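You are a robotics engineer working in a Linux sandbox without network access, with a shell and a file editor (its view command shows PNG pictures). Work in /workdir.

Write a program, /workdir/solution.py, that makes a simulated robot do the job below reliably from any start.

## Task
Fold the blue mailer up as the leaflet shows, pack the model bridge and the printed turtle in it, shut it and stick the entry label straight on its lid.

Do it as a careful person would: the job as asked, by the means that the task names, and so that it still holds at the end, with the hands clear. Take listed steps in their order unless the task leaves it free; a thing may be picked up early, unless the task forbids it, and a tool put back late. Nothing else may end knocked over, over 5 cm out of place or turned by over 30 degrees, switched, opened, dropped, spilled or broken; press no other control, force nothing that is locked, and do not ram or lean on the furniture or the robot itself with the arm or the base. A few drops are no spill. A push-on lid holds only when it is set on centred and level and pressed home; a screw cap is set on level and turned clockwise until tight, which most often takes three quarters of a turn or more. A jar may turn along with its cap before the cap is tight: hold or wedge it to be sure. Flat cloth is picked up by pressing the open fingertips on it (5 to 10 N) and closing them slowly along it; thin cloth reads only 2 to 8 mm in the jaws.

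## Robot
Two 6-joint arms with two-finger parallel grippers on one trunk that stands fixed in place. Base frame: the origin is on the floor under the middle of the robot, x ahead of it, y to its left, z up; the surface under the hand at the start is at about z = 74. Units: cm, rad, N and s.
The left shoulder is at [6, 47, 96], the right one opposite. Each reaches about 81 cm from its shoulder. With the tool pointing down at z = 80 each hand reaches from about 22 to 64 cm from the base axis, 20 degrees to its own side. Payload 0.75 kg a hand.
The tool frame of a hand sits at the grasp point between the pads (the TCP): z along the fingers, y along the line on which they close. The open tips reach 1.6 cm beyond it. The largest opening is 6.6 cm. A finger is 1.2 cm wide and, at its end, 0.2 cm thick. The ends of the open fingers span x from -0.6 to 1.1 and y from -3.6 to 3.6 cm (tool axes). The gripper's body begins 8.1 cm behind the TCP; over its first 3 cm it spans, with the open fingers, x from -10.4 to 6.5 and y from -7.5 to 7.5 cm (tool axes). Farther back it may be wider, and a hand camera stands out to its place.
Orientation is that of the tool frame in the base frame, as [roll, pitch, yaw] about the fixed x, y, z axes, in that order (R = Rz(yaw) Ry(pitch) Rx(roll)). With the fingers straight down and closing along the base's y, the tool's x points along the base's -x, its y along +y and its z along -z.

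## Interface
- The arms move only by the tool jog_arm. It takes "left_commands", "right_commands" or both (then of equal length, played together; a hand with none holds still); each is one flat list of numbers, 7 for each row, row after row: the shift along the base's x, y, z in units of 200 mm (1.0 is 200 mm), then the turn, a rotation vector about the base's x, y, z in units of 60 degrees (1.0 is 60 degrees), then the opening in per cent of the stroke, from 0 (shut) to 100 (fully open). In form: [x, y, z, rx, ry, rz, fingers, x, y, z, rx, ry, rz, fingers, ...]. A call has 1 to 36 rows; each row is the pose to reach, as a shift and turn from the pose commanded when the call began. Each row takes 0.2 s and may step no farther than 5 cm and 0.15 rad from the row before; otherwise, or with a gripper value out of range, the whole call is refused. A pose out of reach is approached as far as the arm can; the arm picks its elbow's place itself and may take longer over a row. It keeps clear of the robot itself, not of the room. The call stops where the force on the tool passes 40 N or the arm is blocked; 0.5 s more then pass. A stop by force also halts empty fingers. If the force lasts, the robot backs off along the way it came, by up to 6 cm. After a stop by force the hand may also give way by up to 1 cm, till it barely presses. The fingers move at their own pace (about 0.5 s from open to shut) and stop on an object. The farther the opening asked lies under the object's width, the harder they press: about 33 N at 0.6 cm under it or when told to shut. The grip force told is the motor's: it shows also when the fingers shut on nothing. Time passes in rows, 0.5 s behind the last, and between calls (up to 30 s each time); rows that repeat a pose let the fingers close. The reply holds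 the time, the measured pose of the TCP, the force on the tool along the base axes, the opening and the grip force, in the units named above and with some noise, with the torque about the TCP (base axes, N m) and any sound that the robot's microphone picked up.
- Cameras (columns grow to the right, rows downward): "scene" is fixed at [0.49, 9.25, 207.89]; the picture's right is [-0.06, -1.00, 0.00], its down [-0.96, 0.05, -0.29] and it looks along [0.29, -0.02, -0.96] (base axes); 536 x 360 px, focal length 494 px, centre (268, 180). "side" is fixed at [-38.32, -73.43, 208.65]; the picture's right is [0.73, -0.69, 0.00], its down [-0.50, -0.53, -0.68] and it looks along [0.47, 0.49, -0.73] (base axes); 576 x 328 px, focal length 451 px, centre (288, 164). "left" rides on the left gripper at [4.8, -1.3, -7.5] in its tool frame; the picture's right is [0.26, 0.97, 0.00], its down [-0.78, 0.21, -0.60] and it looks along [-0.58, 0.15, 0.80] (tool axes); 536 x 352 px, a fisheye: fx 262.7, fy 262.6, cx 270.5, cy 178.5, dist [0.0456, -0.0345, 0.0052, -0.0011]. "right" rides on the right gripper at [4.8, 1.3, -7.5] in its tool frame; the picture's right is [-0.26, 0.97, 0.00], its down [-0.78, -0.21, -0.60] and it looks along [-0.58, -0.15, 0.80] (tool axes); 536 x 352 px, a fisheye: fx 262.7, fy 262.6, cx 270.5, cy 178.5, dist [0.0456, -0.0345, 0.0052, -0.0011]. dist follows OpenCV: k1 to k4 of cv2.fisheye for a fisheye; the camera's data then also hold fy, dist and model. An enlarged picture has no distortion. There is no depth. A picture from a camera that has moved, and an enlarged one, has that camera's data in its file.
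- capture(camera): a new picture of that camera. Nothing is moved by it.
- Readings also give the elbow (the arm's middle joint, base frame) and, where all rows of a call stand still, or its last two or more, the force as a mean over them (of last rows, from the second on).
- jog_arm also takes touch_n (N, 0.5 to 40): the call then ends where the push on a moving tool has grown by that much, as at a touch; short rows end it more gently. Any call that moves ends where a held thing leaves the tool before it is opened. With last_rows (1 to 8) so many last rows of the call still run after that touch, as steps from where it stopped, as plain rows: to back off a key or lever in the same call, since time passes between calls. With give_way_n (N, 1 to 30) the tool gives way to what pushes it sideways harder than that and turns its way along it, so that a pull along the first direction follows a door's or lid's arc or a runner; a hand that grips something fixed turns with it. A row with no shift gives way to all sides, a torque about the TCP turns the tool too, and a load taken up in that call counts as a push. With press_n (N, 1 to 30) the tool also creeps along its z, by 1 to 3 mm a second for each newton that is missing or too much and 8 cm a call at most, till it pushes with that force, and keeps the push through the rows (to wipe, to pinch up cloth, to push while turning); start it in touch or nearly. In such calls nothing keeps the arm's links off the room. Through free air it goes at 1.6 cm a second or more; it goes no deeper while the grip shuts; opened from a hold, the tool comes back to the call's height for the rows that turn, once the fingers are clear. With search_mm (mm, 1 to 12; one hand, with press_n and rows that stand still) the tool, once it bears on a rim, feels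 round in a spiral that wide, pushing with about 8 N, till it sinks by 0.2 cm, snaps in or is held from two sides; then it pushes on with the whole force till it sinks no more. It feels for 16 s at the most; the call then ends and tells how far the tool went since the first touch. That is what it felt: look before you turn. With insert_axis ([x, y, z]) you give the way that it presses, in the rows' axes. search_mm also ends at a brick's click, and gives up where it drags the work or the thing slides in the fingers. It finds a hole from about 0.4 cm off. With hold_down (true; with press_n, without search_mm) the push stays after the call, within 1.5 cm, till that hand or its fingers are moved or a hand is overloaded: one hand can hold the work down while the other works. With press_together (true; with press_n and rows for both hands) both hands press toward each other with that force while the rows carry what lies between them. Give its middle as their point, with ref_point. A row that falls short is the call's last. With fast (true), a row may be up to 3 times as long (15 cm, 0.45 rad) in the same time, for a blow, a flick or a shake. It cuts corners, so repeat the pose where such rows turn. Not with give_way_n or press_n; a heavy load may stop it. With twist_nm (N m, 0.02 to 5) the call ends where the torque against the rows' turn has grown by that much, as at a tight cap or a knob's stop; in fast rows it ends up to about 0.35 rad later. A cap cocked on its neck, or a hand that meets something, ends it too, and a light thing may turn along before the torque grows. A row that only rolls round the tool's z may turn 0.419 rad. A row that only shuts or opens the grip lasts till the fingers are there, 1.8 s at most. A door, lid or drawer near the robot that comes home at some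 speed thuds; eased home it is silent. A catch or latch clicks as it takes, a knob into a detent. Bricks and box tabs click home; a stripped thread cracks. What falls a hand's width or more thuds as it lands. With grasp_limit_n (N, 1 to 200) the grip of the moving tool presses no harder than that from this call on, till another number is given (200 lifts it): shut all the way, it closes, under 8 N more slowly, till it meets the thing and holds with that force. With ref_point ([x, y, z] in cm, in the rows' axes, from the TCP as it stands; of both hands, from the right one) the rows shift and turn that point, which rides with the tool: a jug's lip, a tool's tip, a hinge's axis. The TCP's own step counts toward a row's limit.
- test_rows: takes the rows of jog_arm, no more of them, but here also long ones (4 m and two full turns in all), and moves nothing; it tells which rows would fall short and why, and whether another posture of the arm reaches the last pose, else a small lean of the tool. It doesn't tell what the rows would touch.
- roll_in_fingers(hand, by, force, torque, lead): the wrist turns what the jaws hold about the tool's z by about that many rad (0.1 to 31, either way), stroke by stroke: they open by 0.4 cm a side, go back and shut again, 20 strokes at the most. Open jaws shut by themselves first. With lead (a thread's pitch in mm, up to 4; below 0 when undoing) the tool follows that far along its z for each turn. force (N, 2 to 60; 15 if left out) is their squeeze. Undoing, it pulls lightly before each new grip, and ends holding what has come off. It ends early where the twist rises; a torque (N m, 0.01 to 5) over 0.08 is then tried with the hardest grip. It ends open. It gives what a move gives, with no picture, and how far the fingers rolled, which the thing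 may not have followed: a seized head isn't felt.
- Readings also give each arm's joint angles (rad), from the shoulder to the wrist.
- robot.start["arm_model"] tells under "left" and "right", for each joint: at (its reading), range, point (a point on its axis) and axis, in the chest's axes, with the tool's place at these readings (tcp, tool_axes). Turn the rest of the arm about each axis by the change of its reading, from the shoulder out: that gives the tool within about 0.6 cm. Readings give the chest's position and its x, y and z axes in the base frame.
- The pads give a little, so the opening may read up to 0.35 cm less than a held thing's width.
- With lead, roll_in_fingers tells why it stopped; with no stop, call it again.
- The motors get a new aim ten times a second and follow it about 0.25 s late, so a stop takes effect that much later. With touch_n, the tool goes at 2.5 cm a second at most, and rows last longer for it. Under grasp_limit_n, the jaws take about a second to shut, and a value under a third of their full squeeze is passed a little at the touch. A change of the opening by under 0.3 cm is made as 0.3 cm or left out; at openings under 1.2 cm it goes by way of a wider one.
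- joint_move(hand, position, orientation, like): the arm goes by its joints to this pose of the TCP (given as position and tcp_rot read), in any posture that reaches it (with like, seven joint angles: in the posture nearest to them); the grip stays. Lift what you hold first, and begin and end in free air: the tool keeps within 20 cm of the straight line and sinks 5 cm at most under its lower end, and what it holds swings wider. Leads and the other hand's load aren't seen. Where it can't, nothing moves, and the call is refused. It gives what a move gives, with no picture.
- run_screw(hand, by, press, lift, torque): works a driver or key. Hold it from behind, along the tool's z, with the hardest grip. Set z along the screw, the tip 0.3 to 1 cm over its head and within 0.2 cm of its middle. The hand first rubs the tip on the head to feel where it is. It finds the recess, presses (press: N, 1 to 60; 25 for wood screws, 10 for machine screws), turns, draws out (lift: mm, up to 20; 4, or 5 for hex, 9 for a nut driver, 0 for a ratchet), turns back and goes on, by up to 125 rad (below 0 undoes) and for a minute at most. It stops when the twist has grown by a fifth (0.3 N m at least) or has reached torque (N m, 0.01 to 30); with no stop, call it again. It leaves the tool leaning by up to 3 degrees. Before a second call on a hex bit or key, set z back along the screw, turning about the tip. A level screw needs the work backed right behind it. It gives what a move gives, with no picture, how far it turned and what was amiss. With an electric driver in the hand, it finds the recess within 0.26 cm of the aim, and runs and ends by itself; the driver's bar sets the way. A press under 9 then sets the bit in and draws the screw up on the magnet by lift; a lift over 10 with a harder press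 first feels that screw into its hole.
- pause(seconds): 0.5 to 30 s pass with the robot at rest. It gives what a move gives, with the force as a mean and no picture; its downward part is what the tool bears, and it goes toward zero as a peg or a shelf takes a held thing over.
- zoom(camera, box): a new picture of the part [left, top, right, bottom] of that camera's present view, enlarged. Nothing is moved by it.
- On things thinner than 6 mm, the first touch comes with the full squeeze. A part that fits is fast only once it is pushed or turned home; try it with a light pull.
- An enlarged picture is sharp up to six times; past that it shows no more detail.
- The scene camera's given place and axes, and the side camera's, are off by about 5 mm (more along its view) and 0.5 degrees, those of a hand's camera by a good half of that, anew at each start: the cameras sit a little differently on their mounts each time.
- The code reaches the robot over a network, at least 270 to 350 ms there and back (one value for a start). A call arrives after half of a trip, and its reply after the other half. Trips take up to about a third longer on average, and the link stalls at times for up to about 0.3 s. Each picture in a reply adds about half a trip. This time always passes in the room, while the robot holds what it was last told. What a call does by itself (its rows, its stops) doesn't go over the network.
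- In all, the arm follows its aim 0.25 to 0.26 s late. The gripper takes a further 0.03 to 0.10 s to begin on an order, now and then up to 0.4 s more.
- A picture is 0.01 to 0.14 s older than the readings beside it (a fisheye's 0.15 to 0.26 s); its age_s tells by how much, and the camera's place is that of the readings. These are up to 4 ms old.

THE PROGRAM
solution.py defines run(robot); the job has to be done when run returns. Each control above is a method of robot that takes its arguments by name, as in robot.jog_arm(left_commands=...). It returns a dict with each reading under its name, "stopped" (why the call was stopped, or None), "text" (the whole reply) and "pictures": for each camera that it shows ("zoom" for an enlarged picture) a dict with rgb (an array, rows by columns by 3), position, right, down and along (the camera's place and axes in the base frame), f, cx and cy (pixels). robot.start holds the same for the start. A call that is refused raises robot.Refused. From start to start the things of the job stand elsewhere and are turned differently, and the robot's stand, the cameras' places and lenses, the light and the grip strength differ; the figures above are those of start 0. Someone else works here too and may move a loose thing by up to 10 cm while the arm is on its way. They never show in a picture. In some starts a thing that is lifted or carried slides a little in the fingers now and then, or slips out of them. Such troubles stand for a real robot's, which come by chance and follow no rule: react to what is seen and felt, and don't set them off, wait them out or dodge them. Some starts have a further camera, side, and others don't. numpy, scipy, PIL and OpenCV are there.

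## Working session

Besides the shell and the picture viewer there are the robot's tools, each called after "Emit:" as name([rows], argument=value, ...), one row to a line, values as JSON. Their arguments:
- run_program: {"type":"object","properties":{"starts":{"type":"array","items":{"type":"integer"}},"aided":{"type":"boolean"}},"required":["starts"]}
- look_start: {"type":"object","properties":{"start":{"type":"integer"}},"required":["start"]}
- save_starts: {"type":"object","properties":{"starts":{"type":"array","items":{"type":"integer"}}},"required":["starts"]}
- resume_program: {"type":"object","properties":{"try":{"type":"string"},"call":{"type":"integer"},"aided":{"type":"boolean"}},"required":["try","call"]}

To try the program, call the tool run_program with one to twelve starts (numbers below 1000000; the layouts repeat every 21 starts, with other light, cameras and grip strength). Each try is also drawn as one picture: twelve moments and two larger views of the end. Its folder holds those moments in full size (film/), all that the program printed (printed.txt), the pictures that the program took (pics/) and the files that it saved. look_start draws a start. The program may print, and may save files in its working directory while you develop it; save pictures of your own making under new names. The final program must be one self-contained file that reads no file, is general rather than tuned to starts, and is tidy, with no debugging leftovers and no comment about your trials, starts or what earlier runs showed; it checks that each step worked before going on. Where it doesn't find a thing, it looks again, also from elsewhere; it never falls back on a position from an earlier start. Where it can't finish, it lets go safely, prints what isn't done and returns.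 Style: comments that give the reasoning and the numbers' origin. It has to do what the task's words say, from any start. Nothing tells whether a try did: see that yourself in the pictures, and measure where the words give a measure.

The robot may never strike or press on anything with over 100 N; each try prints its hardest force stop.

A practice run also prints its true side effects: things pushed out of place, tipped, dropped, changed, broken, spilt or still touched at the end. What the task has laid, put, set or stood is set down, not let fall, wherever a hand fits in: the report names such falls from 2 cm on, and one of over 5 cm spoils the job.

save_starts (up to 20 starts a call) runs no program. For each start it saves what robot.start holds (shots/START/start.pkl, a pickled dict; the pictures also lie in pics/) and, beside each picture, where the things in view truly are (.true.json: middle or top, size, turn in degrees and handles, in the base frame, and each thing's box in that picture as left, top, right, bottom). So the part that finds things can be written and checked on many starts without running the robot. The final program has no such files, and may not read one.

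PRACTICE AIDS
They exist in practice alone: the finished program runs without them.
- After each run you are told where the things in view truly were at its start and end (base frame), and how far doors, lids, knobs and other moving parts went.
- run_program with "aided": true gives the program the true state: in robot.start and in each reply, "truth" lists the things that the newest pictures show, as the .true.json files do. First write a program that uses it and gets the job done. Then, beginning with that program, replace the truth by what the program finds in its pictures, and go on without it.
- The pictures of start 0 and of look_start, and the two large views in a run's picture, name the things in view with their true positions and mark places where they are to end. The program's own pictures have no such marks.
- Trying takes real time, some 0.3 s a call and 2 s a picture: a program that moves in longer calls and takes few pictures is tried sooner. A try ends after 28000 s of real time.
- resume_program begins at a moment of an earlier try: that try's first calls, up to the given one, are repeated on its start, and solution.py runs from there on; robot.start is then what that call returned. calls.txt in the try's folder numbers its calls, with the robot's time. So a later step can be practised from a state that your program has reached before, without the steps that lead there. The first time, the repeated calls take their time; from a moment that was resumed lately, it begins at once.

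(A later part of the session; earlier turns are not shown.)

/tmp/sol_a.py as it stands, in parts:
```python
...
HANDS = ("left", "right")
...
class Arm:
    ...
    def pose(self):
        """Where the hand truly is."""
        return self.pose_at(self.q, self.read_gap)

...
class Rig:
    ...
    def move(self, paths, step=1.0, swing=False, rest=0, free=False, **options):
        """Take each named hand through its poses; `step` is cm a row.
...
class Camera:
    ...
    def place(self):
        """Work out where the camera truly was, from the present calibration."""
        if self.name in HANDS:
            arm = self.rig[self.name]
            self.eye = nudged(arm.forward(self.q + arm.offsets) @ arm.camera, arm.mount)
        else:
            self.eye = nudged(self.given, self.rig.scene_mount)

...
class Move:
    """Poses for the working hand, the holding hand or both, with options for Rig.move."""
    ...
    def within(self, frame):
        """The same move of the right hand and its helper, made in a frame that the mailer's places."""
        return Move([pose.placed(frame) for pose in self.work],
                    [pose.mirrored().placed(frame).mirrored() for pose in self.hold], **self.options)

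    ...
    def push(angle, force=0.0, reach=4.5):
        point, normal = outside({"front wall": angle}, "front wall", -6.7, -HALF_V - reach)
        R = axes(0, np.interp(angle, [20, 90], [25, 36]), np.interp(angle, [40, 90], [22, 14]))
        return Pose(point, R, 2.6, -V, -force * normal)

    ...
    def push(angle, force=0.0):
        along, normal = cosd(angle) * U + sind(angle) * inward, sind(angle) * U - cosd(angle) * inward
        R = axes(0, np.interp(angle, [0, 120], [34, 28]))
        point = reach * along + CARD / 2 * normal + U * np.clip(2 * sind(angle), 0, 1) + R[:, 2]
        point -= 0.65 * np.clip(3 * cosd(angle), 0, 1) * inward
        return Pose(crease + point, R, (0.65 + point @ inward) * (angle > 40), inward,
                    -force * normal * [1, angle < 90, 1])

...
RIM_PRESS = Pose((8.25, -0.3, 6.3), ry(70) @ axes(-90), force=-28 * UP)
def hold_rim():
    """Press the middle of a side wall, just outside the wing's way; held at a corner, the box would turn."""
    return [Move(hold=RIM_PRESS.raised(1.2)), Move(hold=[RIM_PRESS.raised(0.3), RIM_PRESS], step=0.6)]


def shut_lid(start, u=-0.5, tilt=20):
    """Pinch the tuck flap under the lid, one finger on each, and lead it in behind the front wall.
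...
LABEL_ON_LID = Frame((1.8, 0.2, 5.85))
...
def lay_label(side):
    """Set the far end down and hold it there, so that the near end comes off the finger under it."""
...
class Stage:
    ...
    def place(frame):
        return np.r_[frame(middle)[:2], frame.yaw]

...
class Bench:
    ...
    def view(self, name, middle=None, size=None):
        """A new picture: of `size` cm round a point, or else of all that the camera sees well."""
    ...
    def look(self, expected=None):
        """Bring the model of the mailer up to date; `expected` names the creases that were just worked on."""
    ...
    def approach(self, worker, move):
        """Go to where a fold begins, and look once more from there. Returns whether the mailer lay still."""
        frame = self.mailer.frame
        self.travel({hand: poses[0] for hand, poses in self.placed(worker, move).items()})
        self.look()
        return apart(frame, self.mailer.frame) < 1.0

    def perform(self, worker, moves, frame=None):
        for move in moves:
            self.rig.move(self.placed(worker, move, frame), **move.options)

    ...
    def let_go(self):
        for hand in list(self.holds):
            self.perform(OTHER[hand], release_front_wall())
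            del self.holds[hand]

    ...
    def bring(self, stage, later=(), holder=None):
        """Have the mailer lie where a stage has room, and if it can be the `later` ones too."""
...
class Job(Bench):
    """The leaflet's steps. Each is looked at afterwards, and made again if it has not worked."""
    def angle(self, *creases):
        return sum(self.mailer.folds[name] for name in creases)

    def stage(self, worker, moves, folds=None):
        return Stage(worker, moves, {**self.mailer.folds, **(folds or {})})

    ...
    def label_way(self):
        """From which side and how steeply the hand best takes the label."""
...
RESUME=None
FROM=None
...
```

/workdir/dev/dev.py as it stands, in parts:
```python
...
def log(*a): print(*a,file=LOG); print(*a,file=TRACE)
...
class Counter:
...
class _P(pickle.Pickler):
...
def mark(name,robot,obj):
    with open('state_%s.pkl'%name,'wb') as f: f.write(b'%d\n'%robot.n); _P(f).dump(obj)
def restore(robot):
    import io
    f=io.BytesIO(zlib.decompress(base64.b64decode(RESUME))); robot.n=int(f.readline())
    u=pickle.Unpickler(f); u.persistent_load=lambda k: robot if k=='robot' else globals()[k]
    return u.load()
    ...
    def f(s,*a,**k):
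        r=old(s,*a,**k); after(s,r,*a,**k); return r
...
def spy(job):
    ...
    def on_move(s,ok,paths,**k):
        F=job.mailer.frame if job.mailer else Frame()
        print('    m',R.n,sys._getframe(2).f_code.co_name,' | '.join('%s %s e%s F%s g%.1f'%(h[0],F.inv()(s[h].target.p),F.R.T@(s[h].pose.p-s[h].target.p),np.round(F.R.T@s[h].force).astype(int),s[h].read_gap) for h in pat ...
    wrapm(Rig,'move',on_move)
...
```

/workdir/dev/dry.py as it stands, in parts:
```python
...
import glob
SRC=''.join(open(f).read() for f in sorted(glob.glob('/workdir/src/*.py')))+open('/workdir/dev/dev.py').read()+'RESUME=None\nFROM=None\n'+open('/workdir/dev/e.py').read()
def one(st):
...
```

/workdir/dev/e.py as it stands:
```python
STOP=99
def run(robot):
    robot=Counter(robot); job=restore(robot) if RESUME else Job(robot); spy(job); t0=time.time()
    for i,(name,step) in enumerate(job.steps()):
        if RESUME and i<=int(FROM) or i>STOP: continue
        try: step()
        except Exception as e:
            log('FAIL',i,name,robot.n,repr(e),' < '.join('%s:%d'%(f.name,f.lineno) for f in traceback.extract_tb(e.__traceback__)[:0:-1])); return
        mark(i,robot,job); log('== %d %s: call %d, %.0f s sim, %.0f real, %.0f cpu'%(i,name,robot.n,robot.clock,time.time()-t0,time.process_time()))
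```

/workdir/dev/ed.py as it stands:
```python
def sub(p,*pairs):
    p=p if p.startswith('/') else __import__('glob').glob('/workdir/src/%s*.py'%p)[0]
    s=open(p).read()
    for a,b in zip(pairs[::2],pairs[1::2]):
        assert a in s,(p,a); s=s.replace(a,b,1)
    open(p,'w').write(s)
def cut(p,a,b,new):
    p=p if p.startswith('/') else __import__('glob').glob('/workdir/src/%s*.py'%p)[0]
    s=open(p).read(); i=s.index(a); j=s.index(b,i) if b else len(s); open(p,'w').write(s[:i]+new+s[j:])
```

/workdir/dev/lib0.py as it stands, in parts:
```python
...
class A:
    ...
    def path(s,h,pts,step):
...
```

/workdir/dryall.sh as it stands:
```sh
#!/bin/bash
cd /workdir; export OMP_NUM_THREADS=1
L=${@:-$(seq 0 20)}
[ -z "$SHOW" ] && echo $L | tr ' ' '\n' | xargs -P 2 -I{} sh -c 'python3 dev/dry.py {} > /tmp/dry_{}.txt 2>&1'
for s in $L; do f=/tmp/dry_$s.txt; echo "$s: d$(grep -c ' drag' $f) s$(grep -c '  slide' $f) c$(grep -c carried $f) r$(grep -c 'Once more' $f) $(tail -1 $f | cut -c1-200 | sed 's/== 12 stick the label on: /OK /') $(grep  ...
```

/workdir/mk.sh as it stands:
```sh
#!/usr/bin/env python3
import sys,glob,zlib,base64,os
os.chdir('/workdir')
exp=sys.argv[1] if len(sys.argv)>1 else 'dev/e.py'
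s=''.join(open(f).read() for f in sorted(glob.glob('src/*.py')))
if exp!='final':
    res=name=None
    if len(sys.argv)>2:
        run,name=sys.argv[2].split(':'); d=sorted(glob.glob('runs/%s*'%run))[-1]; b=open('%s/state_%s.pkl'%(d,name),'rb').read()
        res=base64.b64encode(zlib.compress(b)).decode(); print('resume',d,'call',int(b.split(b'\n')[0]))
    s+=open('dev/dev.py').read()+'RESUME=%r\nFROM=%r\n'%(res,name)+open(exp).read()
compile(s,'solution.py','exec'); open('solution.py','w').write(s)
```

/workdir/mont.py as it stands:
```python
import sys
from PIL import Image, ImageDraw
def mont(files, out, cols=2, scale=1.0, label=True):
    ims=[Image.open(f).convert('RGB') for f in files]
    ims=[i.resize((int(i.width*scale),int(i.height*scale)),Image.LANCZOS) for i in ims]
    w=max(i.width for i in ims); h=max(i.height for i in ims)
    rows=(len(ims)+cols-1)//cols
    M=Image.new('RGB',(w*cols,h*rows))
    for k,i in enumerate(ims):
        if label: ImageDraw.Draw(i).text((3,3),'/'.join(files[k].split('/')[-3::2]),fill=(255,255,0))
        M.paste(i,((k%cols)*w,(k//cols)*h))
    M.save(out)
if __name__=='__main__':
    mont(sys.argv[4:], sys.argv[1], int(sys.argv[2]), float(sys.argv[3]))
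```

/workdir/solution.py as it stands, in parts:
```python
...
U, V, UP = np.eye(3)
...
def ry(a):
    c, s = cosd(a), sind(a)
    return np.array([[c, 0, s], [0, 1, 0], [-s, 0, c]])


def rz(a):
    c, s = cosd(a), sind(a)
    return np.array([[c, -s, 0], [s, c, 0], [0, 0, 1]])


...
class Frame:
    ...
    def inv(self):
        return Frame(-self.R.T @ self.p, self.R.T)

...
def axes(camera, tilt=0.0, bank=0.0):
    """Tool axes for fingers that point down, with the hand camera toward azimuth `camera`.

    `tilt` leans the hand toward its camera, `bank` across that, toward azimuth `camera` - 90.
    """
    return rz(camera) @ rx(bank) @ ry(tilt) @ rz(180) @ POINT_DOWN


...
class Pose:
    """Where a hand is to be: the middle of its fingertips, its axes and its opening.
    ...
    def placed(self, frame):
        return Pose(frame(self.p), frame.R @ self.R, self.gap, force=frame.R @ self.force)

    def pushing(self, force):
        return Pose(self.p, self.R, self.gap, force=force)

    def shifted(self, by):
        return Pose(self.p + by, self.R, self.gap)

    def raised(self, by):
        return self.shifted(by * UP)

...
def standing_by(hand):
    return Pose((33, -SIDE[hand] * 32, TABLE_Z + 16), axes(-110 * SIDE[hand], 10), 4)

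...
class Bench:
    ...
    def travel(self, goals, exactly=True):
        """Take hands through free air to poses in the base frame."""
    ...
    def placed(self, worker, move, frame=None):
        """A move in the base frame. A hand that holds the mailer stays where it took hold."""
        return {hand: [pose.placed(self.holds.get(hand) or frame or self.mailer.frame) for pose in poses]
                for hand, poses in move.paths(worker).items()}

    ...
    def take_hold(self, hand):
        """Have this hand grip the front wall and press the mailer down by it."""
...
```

Emit:
run_program(starts=[12,2], aided=true)

```text
start 12: the program ran to its end; ended at 975 s after 441 calls; force stops 0; side effects: cp box left roll is still touched; picture: runs/070_start12/film.png
truly, at the start (base frame, cm): blue mailer middle [38.9, 7.0, 74.1], turned -106.0 degrees; model bridge middle [53.2, 34.7, 74.9], turned 105.0 degrees; blue mailer inside top [39.3, 6.9, 74.3], turned -106.0 degrees; printed turtle middle [43.7, 44.1, 74.8], turned 39.0 degrees; entry label middle [61.0, -20.6, 81.5], turned -99.0 degrees; blue mailer left inner wall middle [43.9, 24.3, 74.1], turned to -0.0 degrees (shut 90.0, open 0.0); blue mailer left wall top middle [43.1, 21.3, 74.1], turned to -0.0 degrees (shut 90.0, open 0.0); blue mailer left front ear middle [34.8, 19.1, 74.1], turned to -0.0 degrees (shut 90.0, open 0.0); blue mailer right front ear middle [28.9, -1.0, 74.1], turned to -0.0 degrees (shut 90.0, open 0.0); blue mailer left outer wall middle [42.2, 18.2, 74.1], turned to -0.0 degrees (shut 90.0, open 0.0); blue mailer right outer wall middle [35.6, -4.2, 74.1], turned to -0.0 degrees (shut 90.0, open 0.0); blue mailer right wall top middle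 [34.7, -7.3, 74.1], turned to -0.0 degrees (shut 90.0, open 0.0); blue mailer right inner wall middle [33.9, -10.3, 74.1], turned to -0.0 degrees (shut 90.0, open 0.0); blue mailer front wall middle [31.7, 9.1, 74.1], turned to 0.0 degrees (shut 90.0, open 0.0); blue mailer right back ear middle [43.0, -5.1, 74.1], turned to 0.0 degrees (shut 90.0, open 0.0); blue mailer left back ear middle [48.9, 15.0, 74.1], turned to 0.0 degrees (shut 90.0, open 0.0)
truly, at the end (base frame, cm): blue mailer middle [29.9, 53.0, 86.5], turned -93.0 degrees; model bridge middle [27.9, 52.9, 86.8], turned -52.0 degrees; blue mailer inside top [30.2, 52.7, 86.6], turned -93.0 degrees; printed turtle middle [28.1, 51.6, 81.0], turned 152.0 degrees; entry label middle [61.0, -20.6, 81.5], turned -99.0 degrees; blue mailer left wall top middle [27.3, 49.9, 96.0], turned to 76.1 degrees (shut 90.0, open 0.0); blue mailer left outer wall middle [28.7, 52.5, 95.8], turned to 89.7 degrees (shut 90.0, open 0.0); blue mailer left lid wing middle [28.5, 51.6, 94.8], turned to 88.9 degrees (shut 90.0, open 0.0); blue mailer left inner wall middle [28.5, 52.1, 95.1], turned to 102.9 degrees (shut 90.0, open 0.0); blue mailer left front ear middle [26.4, 53.8, 95.1], turned to 89.4 degrees (shut 90.0, open 0.0); blue mailer left back ear middle [31.1, 51.4, 95.6], turned to 89.4 degrees (shut 90.0, open 0.0); blue mailer lid middle [27.4, 48.2, 87.7], turned to 91.4 degrees (shut 90.0, open 0.0); blue mailer tuck flap middle [24.7, 52.6, 86.7], turned to 88.2 degrees (shut 90.0, open 0.0); blue mailer front wall middle [24.4, 52.7, 86.7], turned to 89.3 degrees (shut 90.0, open 0.0); blue mailer back wall middle [32.6, 48.5, 87.5], turned to 91.0 degrees (shut 90.0, open 0.0); blue mailer right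 lid wing middle [28.3, 48.3, 79.7], turned to 88.9 degrees (shut 90.0, open 0.0)
truly, parts that move: blue mailer left inner wall turns from 90 (shut) to 0 (open) degrees: -0 at the start, -0 to 130.3 on the way, 102.9 at the end; blue mailer left wall top turns from 90 (shut) to 0 (open) degrees: -0 at the start, -0.1 to 95.7 on the way, 76.1 at the end; blue mailer left front ear turns from 90 (shut) to 0 (open) degrees: -0 at the start, -27.8 to 155.9 on the way, 89.4 at the end; blue mailer right front ear turns from 90 (shut) to 0 (open) degrees: -0 at the start, -27.8 to 157 on the way, 89.4 at the end; blue mailer left outer wall turns from 90 (shut) to 0 (open) degrees: -0 at the start, -0.1 to 90.6 on the way, 89.7 at the end; blue mailer right outer wall turns from 90 (shut) to 0 (open) degrees: -0 at the start, -0 to 90.4 on the way, 89.5 at the end; blue mailer right wall top turns from 90 (shut) to 0 (open) degrees: -0 at the start, -0.1 to 95 on the way, 94.2 at the end; blue mailer right inner wall turns from 90 (shut) to 0 (open) degrees: -0 at the start, -0 to 109.5 on the way, 85 at the end

start 2: the program ran to its end; ended at 459 s after 178 calls; force stops 0; side effects: none; picture: runs/070_start2/film.png
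truly, at the start (base frame, cm): blue mailer middle [39.9, -11.1, 74.1], turned -96.0 degrees; model bridge middle [57.7, 14.9, 74.9], turned -53.0 degrees; blue mailer inside top [40.3, -11.1, 74.3], turned -96.0 degrees; printed turtle middle [26.2, 13.3, 74.8], turned -51.0 degrees; entry label middle [46.4, -38.0, 81.5], turned -69.0 degrees; blue mailer right outer wall middle [38.6, -22.7, 74.1], turned to -0.0 degrees (shut 90.0, open 0.0); blue mailer right front ear middle [31.5, -20.7, 74.1], turned to -0.0 degrees (shut 90.0, open 0.0); blue mailer right wall top middle [38.3, -25.9, 74.1], turned to -0.0 degrees (shut 90.0, open 0.0); blue mailer right inner wall middle [37.9, -29.0, 74.1], turned to -0.0 degrees (shut 90.0, open 0.0); blue mailer left front ear middle [33.8, 0.2, 74.1], turned to -0.0 degrees (shut 90.0, open 0.0); blue mailer right back ear middle [46.1, -22.3, 74.1], turned to 0.0 degrees (shut 90.0, open 0.0); blue mailer front wall middle [32.5, -10.3, 74.1], turned to 0.0 degrees (shut 90.0, open 0.0); blue mailer back wall middle [47.4, -11.9, 74.1], turned to -0.0 degrees (shut 90.0, open 0.0); blue mailer left wall top middle [41.6, 3.7, 74.1], turned to -0.0 degrees (shut 90.0, open 0.0); blue mailer left inner wall middle [41.9, 6.8, 74.1], turned to -0.0 degrees (shut 90.0, open 0.0); blue mailer left outer wall middle [41.2, 0.5, 74.1], turned to -0.0 degrees (shut 90.0, open 0.0)
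truly, at the end (base frame, cm): blue mailer middle [35.5, -1.9, 74.2], turned -82.0 degrees; model bridge middle [38.2, 51.8, 74.9], turned -179.0 degrees; blue mailer inside top [35.9, -1.9, 74.3], turned -82.0 degrees; printed turtle middle [46.8, 46.0, 74.8], turned 0.0 degrees; entry label middle [46.4, -38.0, 81.5], turned -69.0 degrees; blue mailer front wall middle [28.1, -3.0, 74.2], turned to 0.1 degrees (shut 90.0, open 0.0); blue mailer back wall middle [42.9, -0.8, 74.1], turned to -0.0 degrees (shut 90.0, open 0.0); blue mailer left front ear middle [26.7, 7.4, 74.2], turned to 0.0 degrees (shut 90.0, open 0.0); blue mailer left outer wall middle [33.8, 9.6, 74.2], turned to 0.5 degrees (shut 90.0, open 0.0); blue mailer right front ear middle [29.8, -13.4, 74.2], turned to 0.0 degrees (shut 90.0, open 0.0); blue mailer right outer wall middle [37.2, -13.5, 74.2], turned to 0.5 degrees (shut 90.0, open 0.0); blue mailer left back ear middle [41.2, 9.5, 74.2], turned to 0.1 degrees (shut 90.0, open 0.0); blue mailer left wall top middle [33.3, 12.8, 74.2], turned to -0.0 degrees (shut 90.0, open 0.0); blue mailer left inner wall middle [32.9, 15.8, 74.2], turned to 0.0 degrees (shut 90.0, open 0.0); blue mailer left lid wing middle [48.9, 8.7, 76.0], turned to 64.8 degrees (shut 90.0, open 0.0); blue mailer right back ear middle [44.3, -11.3, 74.2], turned to 0.1 degrees (shut 90.0, open 0.0)
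truly, parts that move: blue mailer right outer wall turns from 90 (shut) to 0 (open) degrees: -0 at the start, -0 to 0.6 on the way, 0.5 at the end; blue mailer right front ear turns from 90 (shut) to 0 (open) degrees: -0 at the start, -0 to -0 on the way, 0 at the end; blue mailer right wall top turns from 90 (shut) to 0 (open) degrees: -0 at the start, -0 to 0.2 on the way, -0 at the end; blue mailer right inner wall turns from 90 (shut) to 0 (open) degrees: -0 at the start, -0 to -0 on the way, 0 at the end; blue mailer left front ear turns from 90 (shut) to 0 (open) degrees: -0 at the start, -0 to -0 on the way, 0 at the end; blue mailer right back ear turns from 90 (shut) to 0 (open) degrees: 0 at the start, 0 to 0.1 on the way, 0.1 at the end; blue mailer front wall turns from 90 (shut) to 0 (open) degrees: 0 at the start, 0 to 0.1 on the way, 0.1 at the end; blue mailer back wall turns from 90 (shut) to 0 (open) degrees: -0 at the start, -0.2 to -0 on the way, -0 at the end
```

```bash
cd /workdir; cat runs/070_start12/log.txt; echo; cat runs/070_start2/log.txt
```

```text
== 0 find everything: call 42, 81 s sim, 68 real, 7 cpu
  drag 53 (36.0 -1.5 -90) got (36.8 -0.1 -94)
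  L 66 (36.8 -0.2 -94) a0.98 e(0.1 0.1 -0) llw=21/21
  carried 83 bridge (48.0 52.0 180)
  drag 93 (39.0 1.5 -75) got (38.5 1.2 -80)
  L 116 (38.2 1.3 -78) a0.99 e(0.0 0.1 1) fw=16/15 bw=91/91 lid=-53/-54 lbe=-46/-45 llw=19/18 rbe=-46/-44
== 1 fold the back wall up: call 116, 261 s sim, 292 real, 25 cpu
  drag 127 (43.0 0.0 -90) got (42.1 0.3 -86)
  L 140 (42.1 0.1 -86) a0.99 e(0.1 -0.1 1) fw=87/88 lfe=-6/-12 rfe=-11/-12
== 2 fold the front wall up: call 140, 316 s sim, 358 real, 35 cpu
  slide 155 (42.0 -12.0 -90) got (42.1 -11.5 -90)
  L 166 (42.1 -11.5 -90) a0.99 e(0.0 -0.0 0) rbe=91/90
  L 176 (42.2 -11.4 -90) a0.99 e(-0.1 0.1 1) rfe=88/86
  L 187 (42.2 -11.5 -89) a0.99 e(0.0 0.1 1) riw=25/8*
  l 192 (42.2 -11.4 -90) a0.99 e(-0.1 0.1 1) riw=24/8*
  L 197 (42.2 -11.5 -90) a0.99 e(-0.0 0.1 1) row=42
  slide 203 (41.0 0.0 -90) got (40.4 -0.2 -92)
  !! 210 stopped in row 21 (right hand): the held thing left the tool; the commanded pose is now the measured one
  !! 215 heard: click
  L 220 (40.4 -0.4 -92) a0.99 e(0.1 0.0 1) bw=89/89 row=91/90 rwt=100/84* riw=88/95
== 3 fold and lock the right side wall: call 220, 490 s sim, 652 real, 60 cpu
  L 239 (40.3 -0.0 -93) a0.99 e(-0.0 0.1 0) lbe=96/94
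  L 249 (40.3 0.0 -93) a0.99 e(-0.1 0.0 1) lfe=89/86
  L 260 (40.3 0.0 -93) a0.99 e(-0.1 0.1 0) liw=25/22
  L 270 (40.3 0.0 -93) a0.99 e(-0.1 0.1 0) low=42
  !! 281 heard: click
  L 286 (40.6 0.0 -93) a0.99 e(0.0 0.1 0) bw=90/90 low=90/90 lwt=99/94 liw=88/85
== 4 fold and lock the left side wall: call 286, 632 s sim, 893 real, 76 cpu
  slide 301 (37.0 6.0 -90) got (37.8 5.6 -91)
== 5 bring the box within reach: call 302, 660 s sim, 932 real, 79 cpu
  carried 319 turtle box
== 6 pack the turtle: call 321, 710 s sim, 973 real, 82 cpu
  carried 335 bridge box
== 7 pack the bridge: call 337, 745 s sim, 1007 real, 84 cpu
  L 358 (38.1 5.3 -89) a0.97 e(-0.1 -0.0 1) lid=-58 llw=89/88
== 8 fold the lid's left wing: call 358, 788 s sim, 1087 real, 88 cpu
  slide 374 (38.0 -15.0 -100) got (38.6 -14.6 -99)
  L 385 (38.6 -14.6 -98) a0.97 e(0.1 0.1 1) lid=-55 tf=55/56
== 9 crease the tuck flap: call 385, 849 s sim, 1194 real, 93 cpu
  L 396 (38.6 -14.6 -98) a0.98 e(0.0 0.1 1) lid=-59 rlw=89/90
== 10 fold the lid's right wing: call 396, 879 s sim, 1257 real, 95 cpu
  slide 403 (39.0 -4.5 -90) got (38.3 -4.8 -93)
  slide 410 (39.0 -4.5 -90) got (39.0 -4.4 -90)
  P 435 Once more: the right hand finds no free way to [ 45. -15.  99.].
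FAIL 11 shut the lid 441 Trouble('the right hand finds no free way to [ 45. -15.  99.]') way:496 < legs:507 < legs:514 < travel:1532 < views:1450 < search:1453 < look:1507 < f:1934 < until:1734 < lid:1850

== 0 find everything: call 38, 76 s sim, 60 real, 6 cpu
  carried 49 turtle (46.0 46.0 0)
  drag 59 (35.0 -6.0 -80) got (36.3 -6.6 -85)
  L 72 (36.5 -6.6 -85) a0.97 e(0.0 0.0 0) llw=7/17
  L 85 (36.3 -6.8 -84) a0.97 e(0.0 0.1 0) llw=38/44
  carried 99 bridge (38.0 52.0 0)
  drag 109 (35.0 -1.5 -80) got (35.3 -2.1 -80)
  L 132 (35.3 -2.3 -82) a0.97 e(0.0 -0.1 1) fw=-3/0 bw=10/-0 lid=-15 lbe=-10/0 llw=55/56 rbe=-11/0
  L 155 (35.3 -2.2 -82) a0.97 e(-0.0 -0.1 1) fw=-4/0 bw=9/-0 lid=-15 lbe=-9/0 llw=62/62 rbe=-11/0
  L 178 (35.3 -2.2 -82) a0.97 e(0.0 -0.1 1) fw=-3/0 bw=9/-0 lid=-15 lbe=-9/0 llw=65/65 rbe=-10/0
FAIL 1 fold the back wall up 178 Trouble('the back wall does not stay up') until:1736 < back_wall:1771
```

```bash
cd /workdir && grep -A45 'slide 410' runs/070_start12/trace.txt | cut -c1-200; ls runs/070_start12/ runs/070_start12/film; SHOW=1 ./dryall.sh
```

```text
  slide 410 (39.0 -4.5 -90) got (39.0 -4.4 -90)
    m 412 perform l [-2.5 -4.3  8.4] e[-0.  -0.1 -0. ] F[ 0 -1 -4] g4.0
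  l 415 (39.6 -4.4 -92) a0.98 e(-0.0 -0.1 0)
    m 416 travel r [ 7.5 11.  13.8] e[-0.1  0.   0.1] F[ 5 -8 -1] g6.6 | l [-8.3 -0.3  7.5] e[ 0.2  0.  -0.1] F[1 1 2] g0.0
  l 419 (39.8 -4.4 -92) a0.97 e(-0.1 -0.0 -0)
    m 420 perform l [-8.2 -0.3  7.5] e[ 0.1  0.1 -0.1] F[ 0 -3  2] g0.0
    m 421 perform l [-8.2 -0.3  6.3] e[-0.2 -0.2 -0.2] F[ 2  0 20] g0.0
    m 422 perform r [-0.5 -2.1 13.7] e[-0.3 -0.6 -0.1] F[-1  2  1] g6.6
    m 423 perform r [-0.5 -1.4  8.9] e[0.3 0.4 0.1] F[-8  4  0] g6.1
    m 424 perform r [-0.5 -0.9  8.4] e[ 0.2  0.1 -0. ] F[-6  3  1] g4.5
    m 425 perform r [-0.5 -1.3  6.7] e[0.2 0.4 0. ] F[ 0 -1  6] g4.7
    m 426 perform r [-0.5 -3.6  6.3] e[ 0.7  0.6 -0.5] F[0 2 4] g4.2
    m 427 perform r [-0.5 -3.3  6.1] e[ 0.4 -0.2 -0.3] F[ 4 -2 13] g0.0
    m 428 perform l [-11.1  -0.3   8.3] e[ 1.2 -1.7 -1.1] F[ 13   7 -17] g0.0
    m 429 perform r [-0.5 -3.3 11. ] e[0.1 0.3 0.1] F[-1  1 -4] g0.0
    m 430 travel l [-53.9 -14.8  22. ] e[-0.  -0.1  0. ] F[-1  5 -1] g0.0 | r [ 46.1 -11.   22. ] e[-0.1  0.1  0.1] F[-1  0 -3] g0.0
    m 434 travel r [31.1 -3.1 25. ] e[ 0.  0. -0.] F[ 3 -4 -2] g6.6
  P 435 Once more: the right hand finds no free way to [ 45. -15.  99.].
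    m 436 travel r [ 46.2 -12.   22. ] e[-0.2  0.  -0.1] F[0 4 1] g6.6
    m 440 travel r [30.9 -4.2 25. ] e[ 0.1 -0.  -0.1] F[ 3 -5 -3] g6.6
FAIL 11 shut the lid 441 Trouble('the right hand finds no free way to [ 45. -15.  99.]') way:496 < legs:507 < legs:514 < travel:1532 < views:1450 < search:1453 < look:1507 < f:1934 < until:1734 < lid:
runs/070_start12/:
calls.txt
film
film.png
log.txt
looks.pkl
pics
printed.txt
solution.py
state_0.pkl
state_1.pkl
state_10.pkl
state_2.pkl
state_3.pkl
state_4.pkl
state_5.pkl
state_6.pkl
state_7.pkl
state_8.pkl
state_9.pkl
trace.txt

runs/070_start12/film:
00_0s.png
01_42s.png
02_69s.png
03_112s.png
04_151s.png
05_222s.png
06_281s.png
07_411s.png
08_508s.png
09_702s.png
10_833s.png
11_975s.png
0: d2 s1 c2 r3 FAIL 3 fold and lock the right side wall 189 Trouble('the right back ear does not stay in') until:1736 < side_wall:1797 : the right hand finds no free way to [41. -2. 76.].
1: d3 s7 c4 r0 OK call 499, 1004 s sim, 53 real, 50 cpu 
2: d3 s5 c4 r0 OK call 442, 925 s sim, 33 real, 33 cpu 
3: d3 s8 c3 r0 OK call 461, 958 s sim, 49 real, 44 cpu 
4: d3 s6 c3 r0 OK call 461, 947 s sim, 45 real, 40 cpu 
5: d2 s0 c2 r3 FAIL 2 fold the front wall up 168 Trouble('the front wall does not stay up') until:1736 < front_wall:1775 : the hands find no hold by which to slide the blank.
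6: d2 s8 c4 r0 OK call 455, 968 s sim, 36 real, 35 cpu 
7: d2 s9 c4 r1 OK call 490, 1005 s sim, 54 real, 50 cpu : the hands find no hold by which to slide the blank.
8: d3 s6 c4 r0 OK call 450, 948 s sim, 34 real, 31 cpu 
9: d3 s5 c4 r0 OK call 460, 949 s sim, 36 real, 35 cpu 
10: d2 s6 c4 r0 OK call 444, 944 s sim, 36 real, 32 cpu 
11: d3 s7 c4 r0 OK call 485, 997 s sim, 52 real, 44 cpu 
12: d s c r  
13: d2 s5 c4 r0 OK call 433, 902 s sim, 34 real, 28 cpu 
14: d3 s9 c2 r0 OK call 457, 948 s sim, 49 real, 45 cpu 
15: d1 s0 c2 r3 FAIL 2 fold the front wall up 129 Trouble('the front wall does not stay up') until:1736 < front_wall:1775 : the hands find no hold by which to slide the blank.
16: d2 s7 c4 r0 OK call 445, 929 s sim, 36 real, 32 cpu 
17: d2 s5 c4 r0 OK call 438, 940 s sim, 34 real, 30 cpu 
18: d3 s6 c4 r0 OK call 460, 966 s sim, 48 real, 42 cpu 
19: d3 s6 c3 r0 OK call 442, 920 s sim, 39 real, 36 cpu 
20: d3 s5 c3 r0 OK call 443, 925 s sim, 34 real, 34 cpu grep: /tmp/dry_12.txt: No such file or directory
grep: /tmp/dry_12.txt: No such file or directory
grep: /tmp/dry_12.txt: No such file or directory
grep: /tmp/dry_12.txt: No such file or directory
tail: cannot open '/tmp/dry_12.txt' for reading: No such file or directory
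grep: /tmp/dry_12.txt: No such file or directory
```

View /workdir/runs/070_start12/film.png

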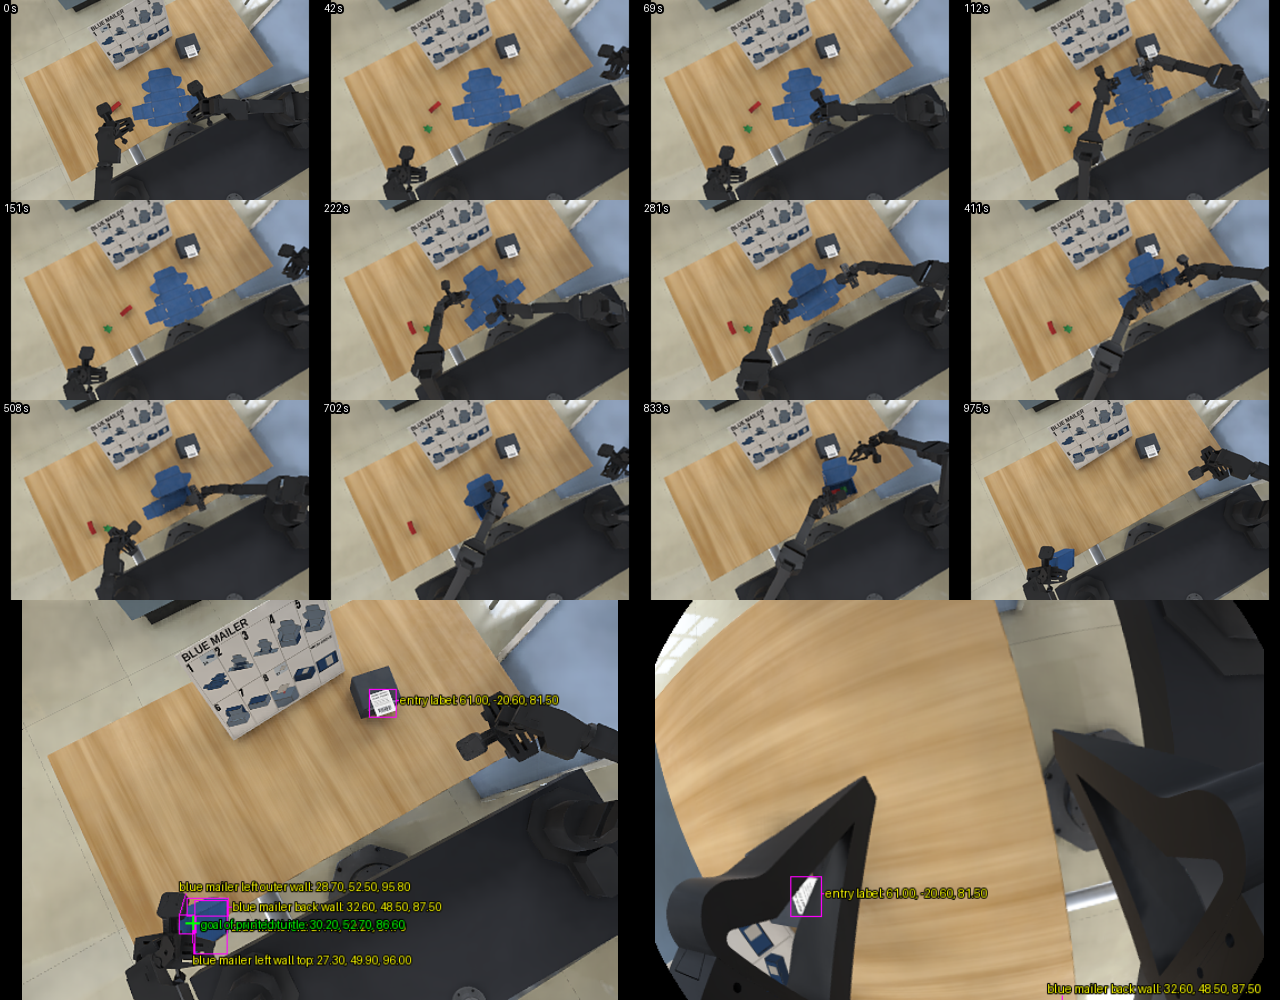

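```bash
cd /workdir
python3 - <<'E'
import sys; sys.path.insert(0,'dev')
from ed import *
sub('/workdir/dev/dev.py',"s[h].read_gap) for h in paths)","s[h].read_gap) for h in HANDS if h in paths or s[h].push.any())")
open('/workdir/dev/dev.py','a').write('''
def snap(job,name,point,size,tag):
    cam=job.cameras[name]
    if name in HANDS: cam.q=job.rig[name].q
    cam.place(); v=job.view(name,np.asarray(point,float),size); cv2.imwrite('v%s.png'%tag,v.rgb[...,::-1])
def steps(robot,job,stop=99):
    t0=time.time()
    for i,(name,step) in enumerate(job.steps()):
        if RESUME and i<=int(FROM.split('_')[0]) or i>stop: continue
        try: step()
        except Exception as e:
            log('FAIL',i,name,robot.n,repr(e),' < '.join('%s:%d'%(f.name,f.lineno) for f in traceback.extract_tb(e.__traceback__)[:0:-1] if f.name not in('f','until','<lambda>'))); return False
        mark(i,robot,job); log('== %d: call %d, %.0f s sim, %.0f real'%(i,robot.n,robot.clock,time.time()-t0))
    return True
def begin(robot):
    robot=Counter(robot); job=restore(robot) if RESUME else Job(robot); spy(job); return robot,job
''')
open('/workdir/dev/e.py','w').write('''def run(robot):
    steps(*begin(robot))
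''')
open('/workdir/dev/x.py','w').write('''def run(robot):
    robot,job=begin(robot); s=job
    moves = hold_rim() + shut_lid(s.angle("lid"))
    laying = [move.within(LABEL_ON_LID) for move in lay_label(s.label_way()[0])]
    s.bring(s.stage("right", moves + laying), holder="left")
    s.let_go(); s.look(); mark('10_b',robot,job)
    s.approach("right", Move(shut_lid(s.angle("lid"))[0].work, hold_rim()[0].hold))
    for i,m in enumerate(hold_rim() + shut_lid(s.angle("lid"))[1:]):
        s.perform("right",[m]); snap(s,'left',s.rig['left'].pose.p,4,'%02d'%i)
''')
E
./mk.sh dev/x.py 070_start12:10
```

```text
resume runs/070_start12 call 396
```

Emit:
resume_program(try="070_start12", call=396, aided=true)

```text
start 12: the program ran to its end; ended at 957 s after 43 calls; force stops 0; side effects: none; picture: runs/071_start12/film.png
truly, at the start (base frame, cm): blue mailer middle [38.9, 7.0, 74.1], turned -106.0 degrees; model bridge middle [53.2, 34.7, 74.9], turned 105.0 degrees; blue mailer inside top [39.3, 6.9, 74.3], turned -106.0 degrees; printed turtle middle [43.7, 44.1, 74.8], turned 39.0 degrees; entry label middle [61.0, -20.6, 81.5], turned -99.0 degrees; blue mailer left inner wall middle [43.9, 24.3, 74.1], turned to -0.0 degrees (shut 90.0, open 0.0); blue mailer left wall top middle [43.1, 21.3, 74.1], turned to -0.0 degrees (shut 90.0, open 0.0); blue mailer left front ear middle [34.8, 19.1, 74.1], turned to -0.0 degrees (shut 90.0, open 0.0); blue mailer right front ear middle [28.9, -1.0, 74.1], turned to -0.0 degrees (shut 90.0, open 0.0); blue mailer left outer wall middle [42.2, 18.2, 74.1], turned to -0.0 degrees (shut 90.0, open 0.0); blue mailer right outer wall middle [35.6, -4.2, 74.1], turned to -0.0 degrees (shut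 90.0, open 0.0); blue mailer right wall top middle [34.7, -7.3, 74.1], turned to -0.0 degrees (shut 90.0, open 0.0); blue mailer right inner wall middle [33.9, -10.3, 74.1], turned to -0.0 degrees (shut 90.0, open 0.0); blue mailer front wall middle [31.7, 9.1, 74.1], turned to 0.0 degrees (shut 90.0, open 0.0); blue mailer right back ear middle [43.0, -5.1, 74.1], turned to 0.0 degrees (shut 90.0, open 0.0); blue mailer left back ear middle [48.9, 15.0, 74.1], turned to 0.0 degrees (shut 90.0, open 0.0)
truly, at the end (base frame, cm): blue mailer middle [39.2, -4.1, 74.1], turned -94.0 degrees; model bridge middle [39.4, -1.4, 75.2], turned -92.0 degrees; blue mailer inside top [39.6, -4.2, 74.3], turned -94.0 degrees; printed turtle middle [38.3, -7.6, 75.1], turned 175.0 degrees; entry label middle [61.0, -20.6, 81.5], turned -99.0 degrees; blue mailer left wall top middle [39.7, 4.4, 79.8], turned to 93.9 degrees (shut 90.0, open 0.0); blue mailer left outer wall middle [39.8, 4.7, 77.0], turned to 89.5 degrees (shut 90.0, open 0.0); blue mailer left lid wing middle [39.8, 3.6, 77.6], turned to 88.9 degrees (shut 90.0, open 0.0); blue mailer left inner wall middle [39.7, 4.0, 77.0], turned to 85.4 degrees (shut 90.0, open 0.0); blue mailer left front ear middle [37.1, 4.5, 76.9], turned to 89.4 degrees (shut 90.0, open 0.0); blue mailer left back ear middle [42.3, 4.2, 76.8], turned to 89.4 degrees (shut 90.0, open 0.0); blue mailer lid middle [39.2, -4.1, 79.6], turned to 91.5 degrees (shut 90.0, open 0.0); blue mailer front wall middle [34.5, -3.8, 77.0], turned to 89.1 degrees (shut 90.0, open 0.0); blue mailer tuck flap middle [34.8, -3.9, 76.9], turned to 88.1 degrees (shut 90.0, open 0.0); blue mailer right wall top middle [38.6, -12.6, 79.8], turned to 94.2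 degrees (shut 90.0, open 0.0); blue mailer right lid wing middle [38.8, -11.9, 77.6], turned to 89.7 degrees (shut 90.0, open 0.0)
truly, parts that move: blue mailer left inner wall turns from 90 (shut) to 0 (open) degrees: -0 at the start, -0 to 130.3 on the way, 85.4 at the end; blue mailer left wall top turns from 90 (shut) to 0 (open) degrees: -0 at the start, -0.1 to 95.7 on the way, 93.9 at the end; blue mailer left front ear turns from 90 (shut) to 0 (open) degrees: -0 at the start, -27.8 to 155.9 on the way, 89.4 at the end; blue mailer right front ear turns from 90 (shut) to 0 (open) degrees: -0 at the start, -27.8 to 157 on the way, 89.4 at the end; blue mailer left outer wall turns from 90 (shut) to 0 (open) degrees: -0 at the start, -0.1 to 90.6 on the way, 89.5 at the end; blue mailer right outer wall turns from 90 (shut) to 0 (open) degrees: -0 at the start, -0 to 90.4 on the way, 89.5 at the end; blue mailer right wall top turns from 90 (shut) to 0 (open) degrees: -0 at the start, -0.1 to 95 on the way, 94.2 at the end; blue mailer right inner wall turns from 90 (shut) to 0 (open) degrees: -0 at the start, -0 to 109.5 on the way, 85 at the end
[ WARN:0@994.831] global loadsave.cpp:1063 imwrite_ Unsupported depth image for selected encoder is fallbacked to CV_8U.
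```

```bash
cd /workdir; sed -i 's/v.rgb\[...,::-1\])/np.uint8(v.rgb[...,::-1]))/' dev/dev.py; tail -14 runs/071_start12/trace.txt | cut -c1-200; python3 mont.py /tmp/a.png 3 0.7 runs/071_start12/v0{0,1,3,5,7,8}.png
```

```text
    m 412 perform l [-2.5 -4.3  8.4] e[ 0.1 -0.2  0. ] F[ 1  0 -4] g4.0
  l 415 (39.4 -4.4 -92) a0.98 e(-0.0 -0.1 -0)
    m 416 travel l [-8.3 -0.3  7.5] e[0.2 0.1 0. ] F[1 1 2] g0.0 | r [ 7.5 11.  13.8] e[-0.2  0.   0.2] F[ 6 -7  1] g6.6
  l 419 (39.5 -4.3 -92) a0.97 e(-0.0 0.1 -0)
    m 420 perform l [-8.2 -0.3  7.5] e[0.1 0.1 0.1] F[ 0 -4  2] g0.0
    m 422 perform l [-8.2 -0.3  6.3] e[-0.1 -0.3 -0.3] F[ 0  0 22] g0.0
    m 424 perform l [-8.2 -0.3  6.3] e[-0.1 -0.4 -0.3] F[ 0 -1 22] g0.0 | r [-0.5 -2.1 13.7] e[-0.3 -0.6 -0.2] F[-1  0  2] g6.6
    m 426 perform l [-8.2 -0.3  6.3] e[-0.1 -0.4 -0.3] F[ 1  0 22] g0.0 | r [-0.5 -1.4  8.9] e[0.3 0.4 0.1] F[-7  2 -1] g6.3
    m 428 perform l [-8.2 -0.3  6.3] e[-0.1 -0.3 -0.2] F[ 1 -2 22] g0.0 | r [-0.5 -0.9  8.4] e[0.3 0.3 0. ] F[-2  2  0] g4.5
    m 430 perform l [-8.2 -0.3  6.3] e[-0.1 -0.3 -0.2] F[ 0 -1 21] g0.0 | r [-0.5 -1.3  6.7] e[ 0.3  0.4 -0.1] F[ 0 -1  5] g4.8
    m 432 perform l [-8.2 -0.3  6.3] e[-0.1 -0.4 -0.3] F[ 1  0 21] g0.0 | r [-0.5 -3.6  6.3] e[ 0.6  0.6 -0.4] F[-2  3  6] g4.2
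    m 434 perform l [-8.2 -0.3  6.3] e[-0.2 -0.3 -0.3] F[ 0 -1 21] g0.0 | r [-0.5 -3.3  6.1] e[ 0.4 -0.3 -0.3] F[ 4 -3 14] g0.0
    m 436 perform l [-11.1  -0.3   8.3] e[-0.   0.  -0.1] F[ 3  6 -6] g0.0 | r [-0.5 -3.3  6.1] e[ 0.4 -0.3 -0.3] F[ 4 -2 15] g0.0
    m 438 perform r [-0.5 -3.3 11. ] e[0.1 0.1 0.1] F[-2  1 -5] g0.0
```

View /tmp/a.png

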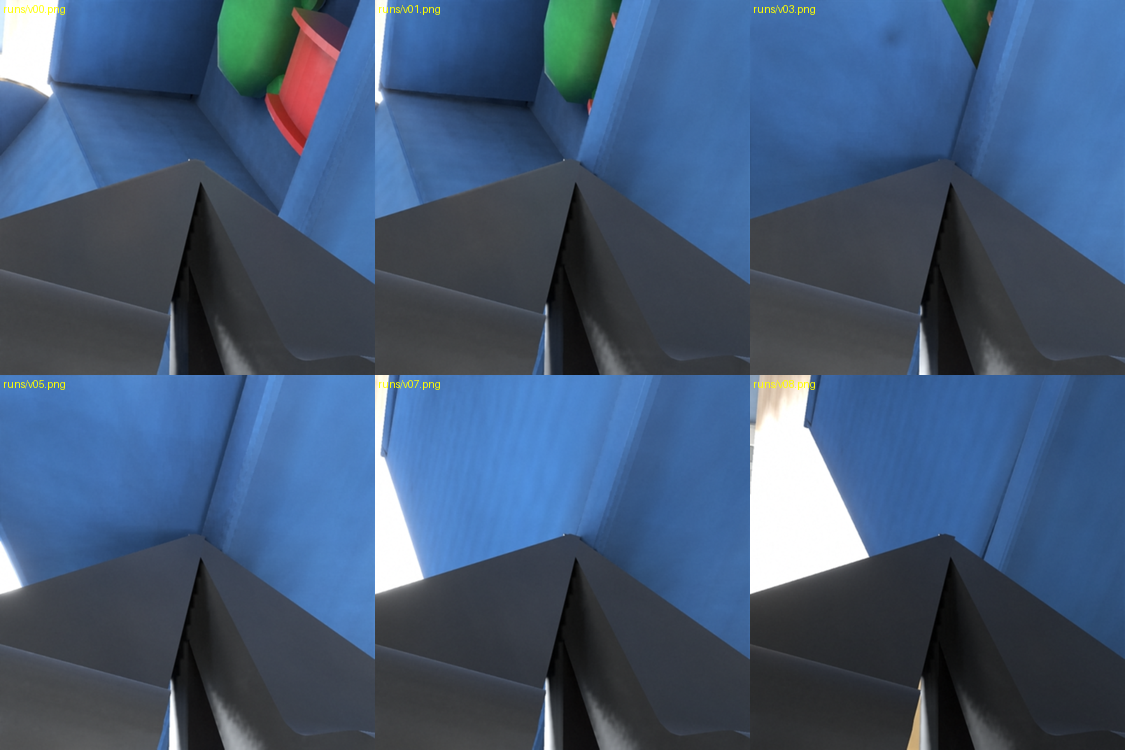

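```bash
cd /workdir; grep -h "RIM_PRESS =\|CORNER_PRESS =" runs/064*/solution.py; cat > dev/x.py <<'E'
def run(robot):
    robot,job=begin(robot); s=job
    moves = hold_rim() + shut_lid(s.angle("lid"))
    laying = [move.within(LABEL_ON_LID) for move in lay_label(s.label_way()[0])]
    s.bring(s.stage("right", moves + laying), holder="left")
    s.let_go(); s.look()
    s.travel({'left':standing_by('left')})
    s.take_hold('right')
    L=s.rig['left']
    def st():
        F=s.mailer.frame; return '%s F%s'%(np.array2string(F.inv()(L.pose.p),precision=2),np.round(F.R.T@L.force).astype(int))
    for tag,R,z in (('C',axes(0,70),6.7),('B',ry(77)@axes(-90),6.3),('D',rz(-35)@ry(77)@axes(-90),6.4),('A',ry(70)@axes(-90),6.3)):
      for du in (0,.15,.3,.45,.2):
        P=Pose((8.1+du+.3*(tag=='D'),-.3,z),R,force=-31*UP)
        try:
            s.travel(s.placed('right',Move(hold=P.raised(1.2))) and {'left':s.placed('right',Move(hold=P.raised(1.2)))['left'][0]})
            s.perform('right',[Move(hold=[P.raised(.3),P],step=.6,rest=8)]); a=st()
            s.perform('right',[Move(hold=[P.pushing((0,4,-31)),P.pushing((0,-4,-31)),P],rest=4)]); b=st()
            s.perform('right',[Move(hold=[P.raised(.3),P.raised(1)],rest=2)]); log(tag,du,a,b,st())
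            if L.force[2]<-9:
                Q=Pose(P.p-.2*UP,R,1.2,-UP)
                s.perform('right',[Move(hold=P.raised(-.2)),Move(hold=Q,rest=2),Move(hold=Q.shifted((2.5,0,.3)),step=.5,rest=2)]); log('   rec',st()); s.look({'left wall top':92})
        except Trouble as t: log(tag,t); break
E
./mk.sh dev/x.py 070_start12:10
```

```text
RIM_PRESS = Pose((8.5, -0.3, 6.1), ry(48) @ axes(-90), force=-30 * UP)
resume runs/070_start12 call 396
```

Emit:
resume_program(try="070_start12", call=396, aided=true)

```text
start 12: the program ran to its end; ended at 1109 s after 94 calls; force stops 0; side effects: cp box front is still touched; picture: runs/072_start12/film.png
truly, at the start (base frame, cm): blue mailer middle [38.9, 7.0, 74.1], turned -106.0 degrees; model bridge middle [53.2, 34.7, 74.9], turned 105.0 degrees; blue mailer inside top [39.3, 6.9, 74.3], turned -106.0 degrees; printed turtle middle [43.7, 44.1, 74.8], turned 39.0 degrees; entry label middle [61.0, -20.6, 81.5], turned -99.0 degrees; blue mailer left inner wall middle [43.9, 24.3, 74.1], turned to -0.0 degrees (shut 90.0, open 0.0); blue mailer left wall top middle [43.1, 21.3, 74.1], turned to -0.0 degrees (shut 90.0, open 0.0); blue mailer left front ear middle [34.8, 19.1, 74.1], turned to -0.0 degrees (shut 90.0, open 0.0); blue mailer right front ear middle [28.9, -1.0, 74.1], turned to -0.0 degrees (shut 90.0, open 0.0); blue mailer left outer wall middle [42.2, 18.2, 74.1], turned to -0.0 degrees (shut 90.0, open 0.0); blue mailer right outer wall middle [35.6, -4.2, 74.1], turned to -0.0 degrees (shut 90.0, open 0.0); blue mailer right wall top middle [34.7, -7.3, 74.1], turned to -0.0 degrees (shut 90.0, open 0.0); blue mailer right inner wall middle [33.9, -10.3, 74.1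], turned to -0.0 degrees (shut 90.0, open 0.0); blue mailer front wall middle [31.7, 9.1, 74.1], turned to 0.0 degrees (shut 90.0, open 0.0); blue mailer right back ear middle [43.0, -5.1, 74.1], turned to 0.0 degrees (shut 90.0, open 0.0); blue mailer left back ear middle [48.9, 15.0, 74.1], turned to 0.0 degrees (shut 90.0, open 0.0)
truly, at the end (base frame, cm): blue mailer middle [37.6, -2.9, 74.2], turned -88.0 degrees; model bridge middle [37.4, 0.5, 75.2], turned -83.0 degrees; blue mailer inside top [38.0, -2.9, 74.3], turned -88.0 degrees; printed turtle middle [37.2, -5.9, 75.1], turned -177.0 degrees; entry label middle [61.0, -20.6, 81.5], turned -99.0 degrees; blue mailer left wall top middle [37.3, 5.6, 79.8], turned to 93.6 degrees (shut 90.0, open 0.0); blue mailer front wall middle [33.0, -3.0, 77.0], turned to 90.5 degrees (shut 90.0, open 0.0); blue mailer left outer wall middle [37.3, 6.0, 77.0], turned to 89.5 degrees (shut 90.0, open 0.0); blue mailer left inner wall middle [37.3, 5.3, 77.0], turned to 85.7 degrees (shut 90.0, open 0.0); blue mailer right front ear middle [35.2, -11.5, 76.8], turned to 89.4 degrees (shut 90.0, open 0.0); blue mailer right inner wall middle [37.8, -11.0, 77.0], turned to 85.2 degrees (shut 90.0, open 0.0); blue mailer right wall top middle [37.9, -11.4, 79.8], turned to 94.1 degrees (shut 90.0, open 0.0); blue mailer left lid wing middle [44.6, 5.1, 84.0], turned to 88.1 degrees (shut 90.0, open 0.0); blue mailer right outer wall middle [37.9, -11.7, 77.0], turned to 89.5 degrees (shut 90.0, open 0.0); blue mailer back wall middle [42.2, -2.7, 77.0], turned to 89.9 degrees (shut 90.0, open 0.0); blue mailer lid middle [46.0, -2.6, 82.4], turned to -56.1 degrees (shut 90.0, open 0.0)
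truly, parts that move: blue mailer left inner wall turns from 90 (shut) to 0 (open) degrees: -0 at the start, -0 to 101.5 on the way, 85.7 at the end; blue mailer left wall top turns from 90 (shut) to 0 (open) degrees: -0 at the start, -0 to 95.1 on the way, 93.6 at the end; blue mailer left front ear turns from 90 (shut) to 0 (open) degrees: -0 at the start, -0 to 90.2 on the way, 89.4 at the end; blue mailer right front ear turns from 90 (shut) to 0 (open) degrees: -0 at the start, -0 to 89.4 on the way, 89.4 at the end; blue mailer left outer wall turns from 90 (shut) to 0 (open) degrees: -0 at the start, -0 to 90.5 on the way, 89.5 at the end; blue mailer right outer wall turns from 90 (shut) to 0 (open) degrees: -0 at the start, -0 to 89.5 on the way, 89.5 at the end; blue mailer right wall top turns from 90 (shut) to 0 (open) degrees: -0 at the start, -0 to 94.3 on the way, 94.1 at the end; blue mailer right inner wall turns from 90 (shut) to 0 (open) degrees: -0 at the start, -0 to 85.2 on the way, 85.2 at the end
```

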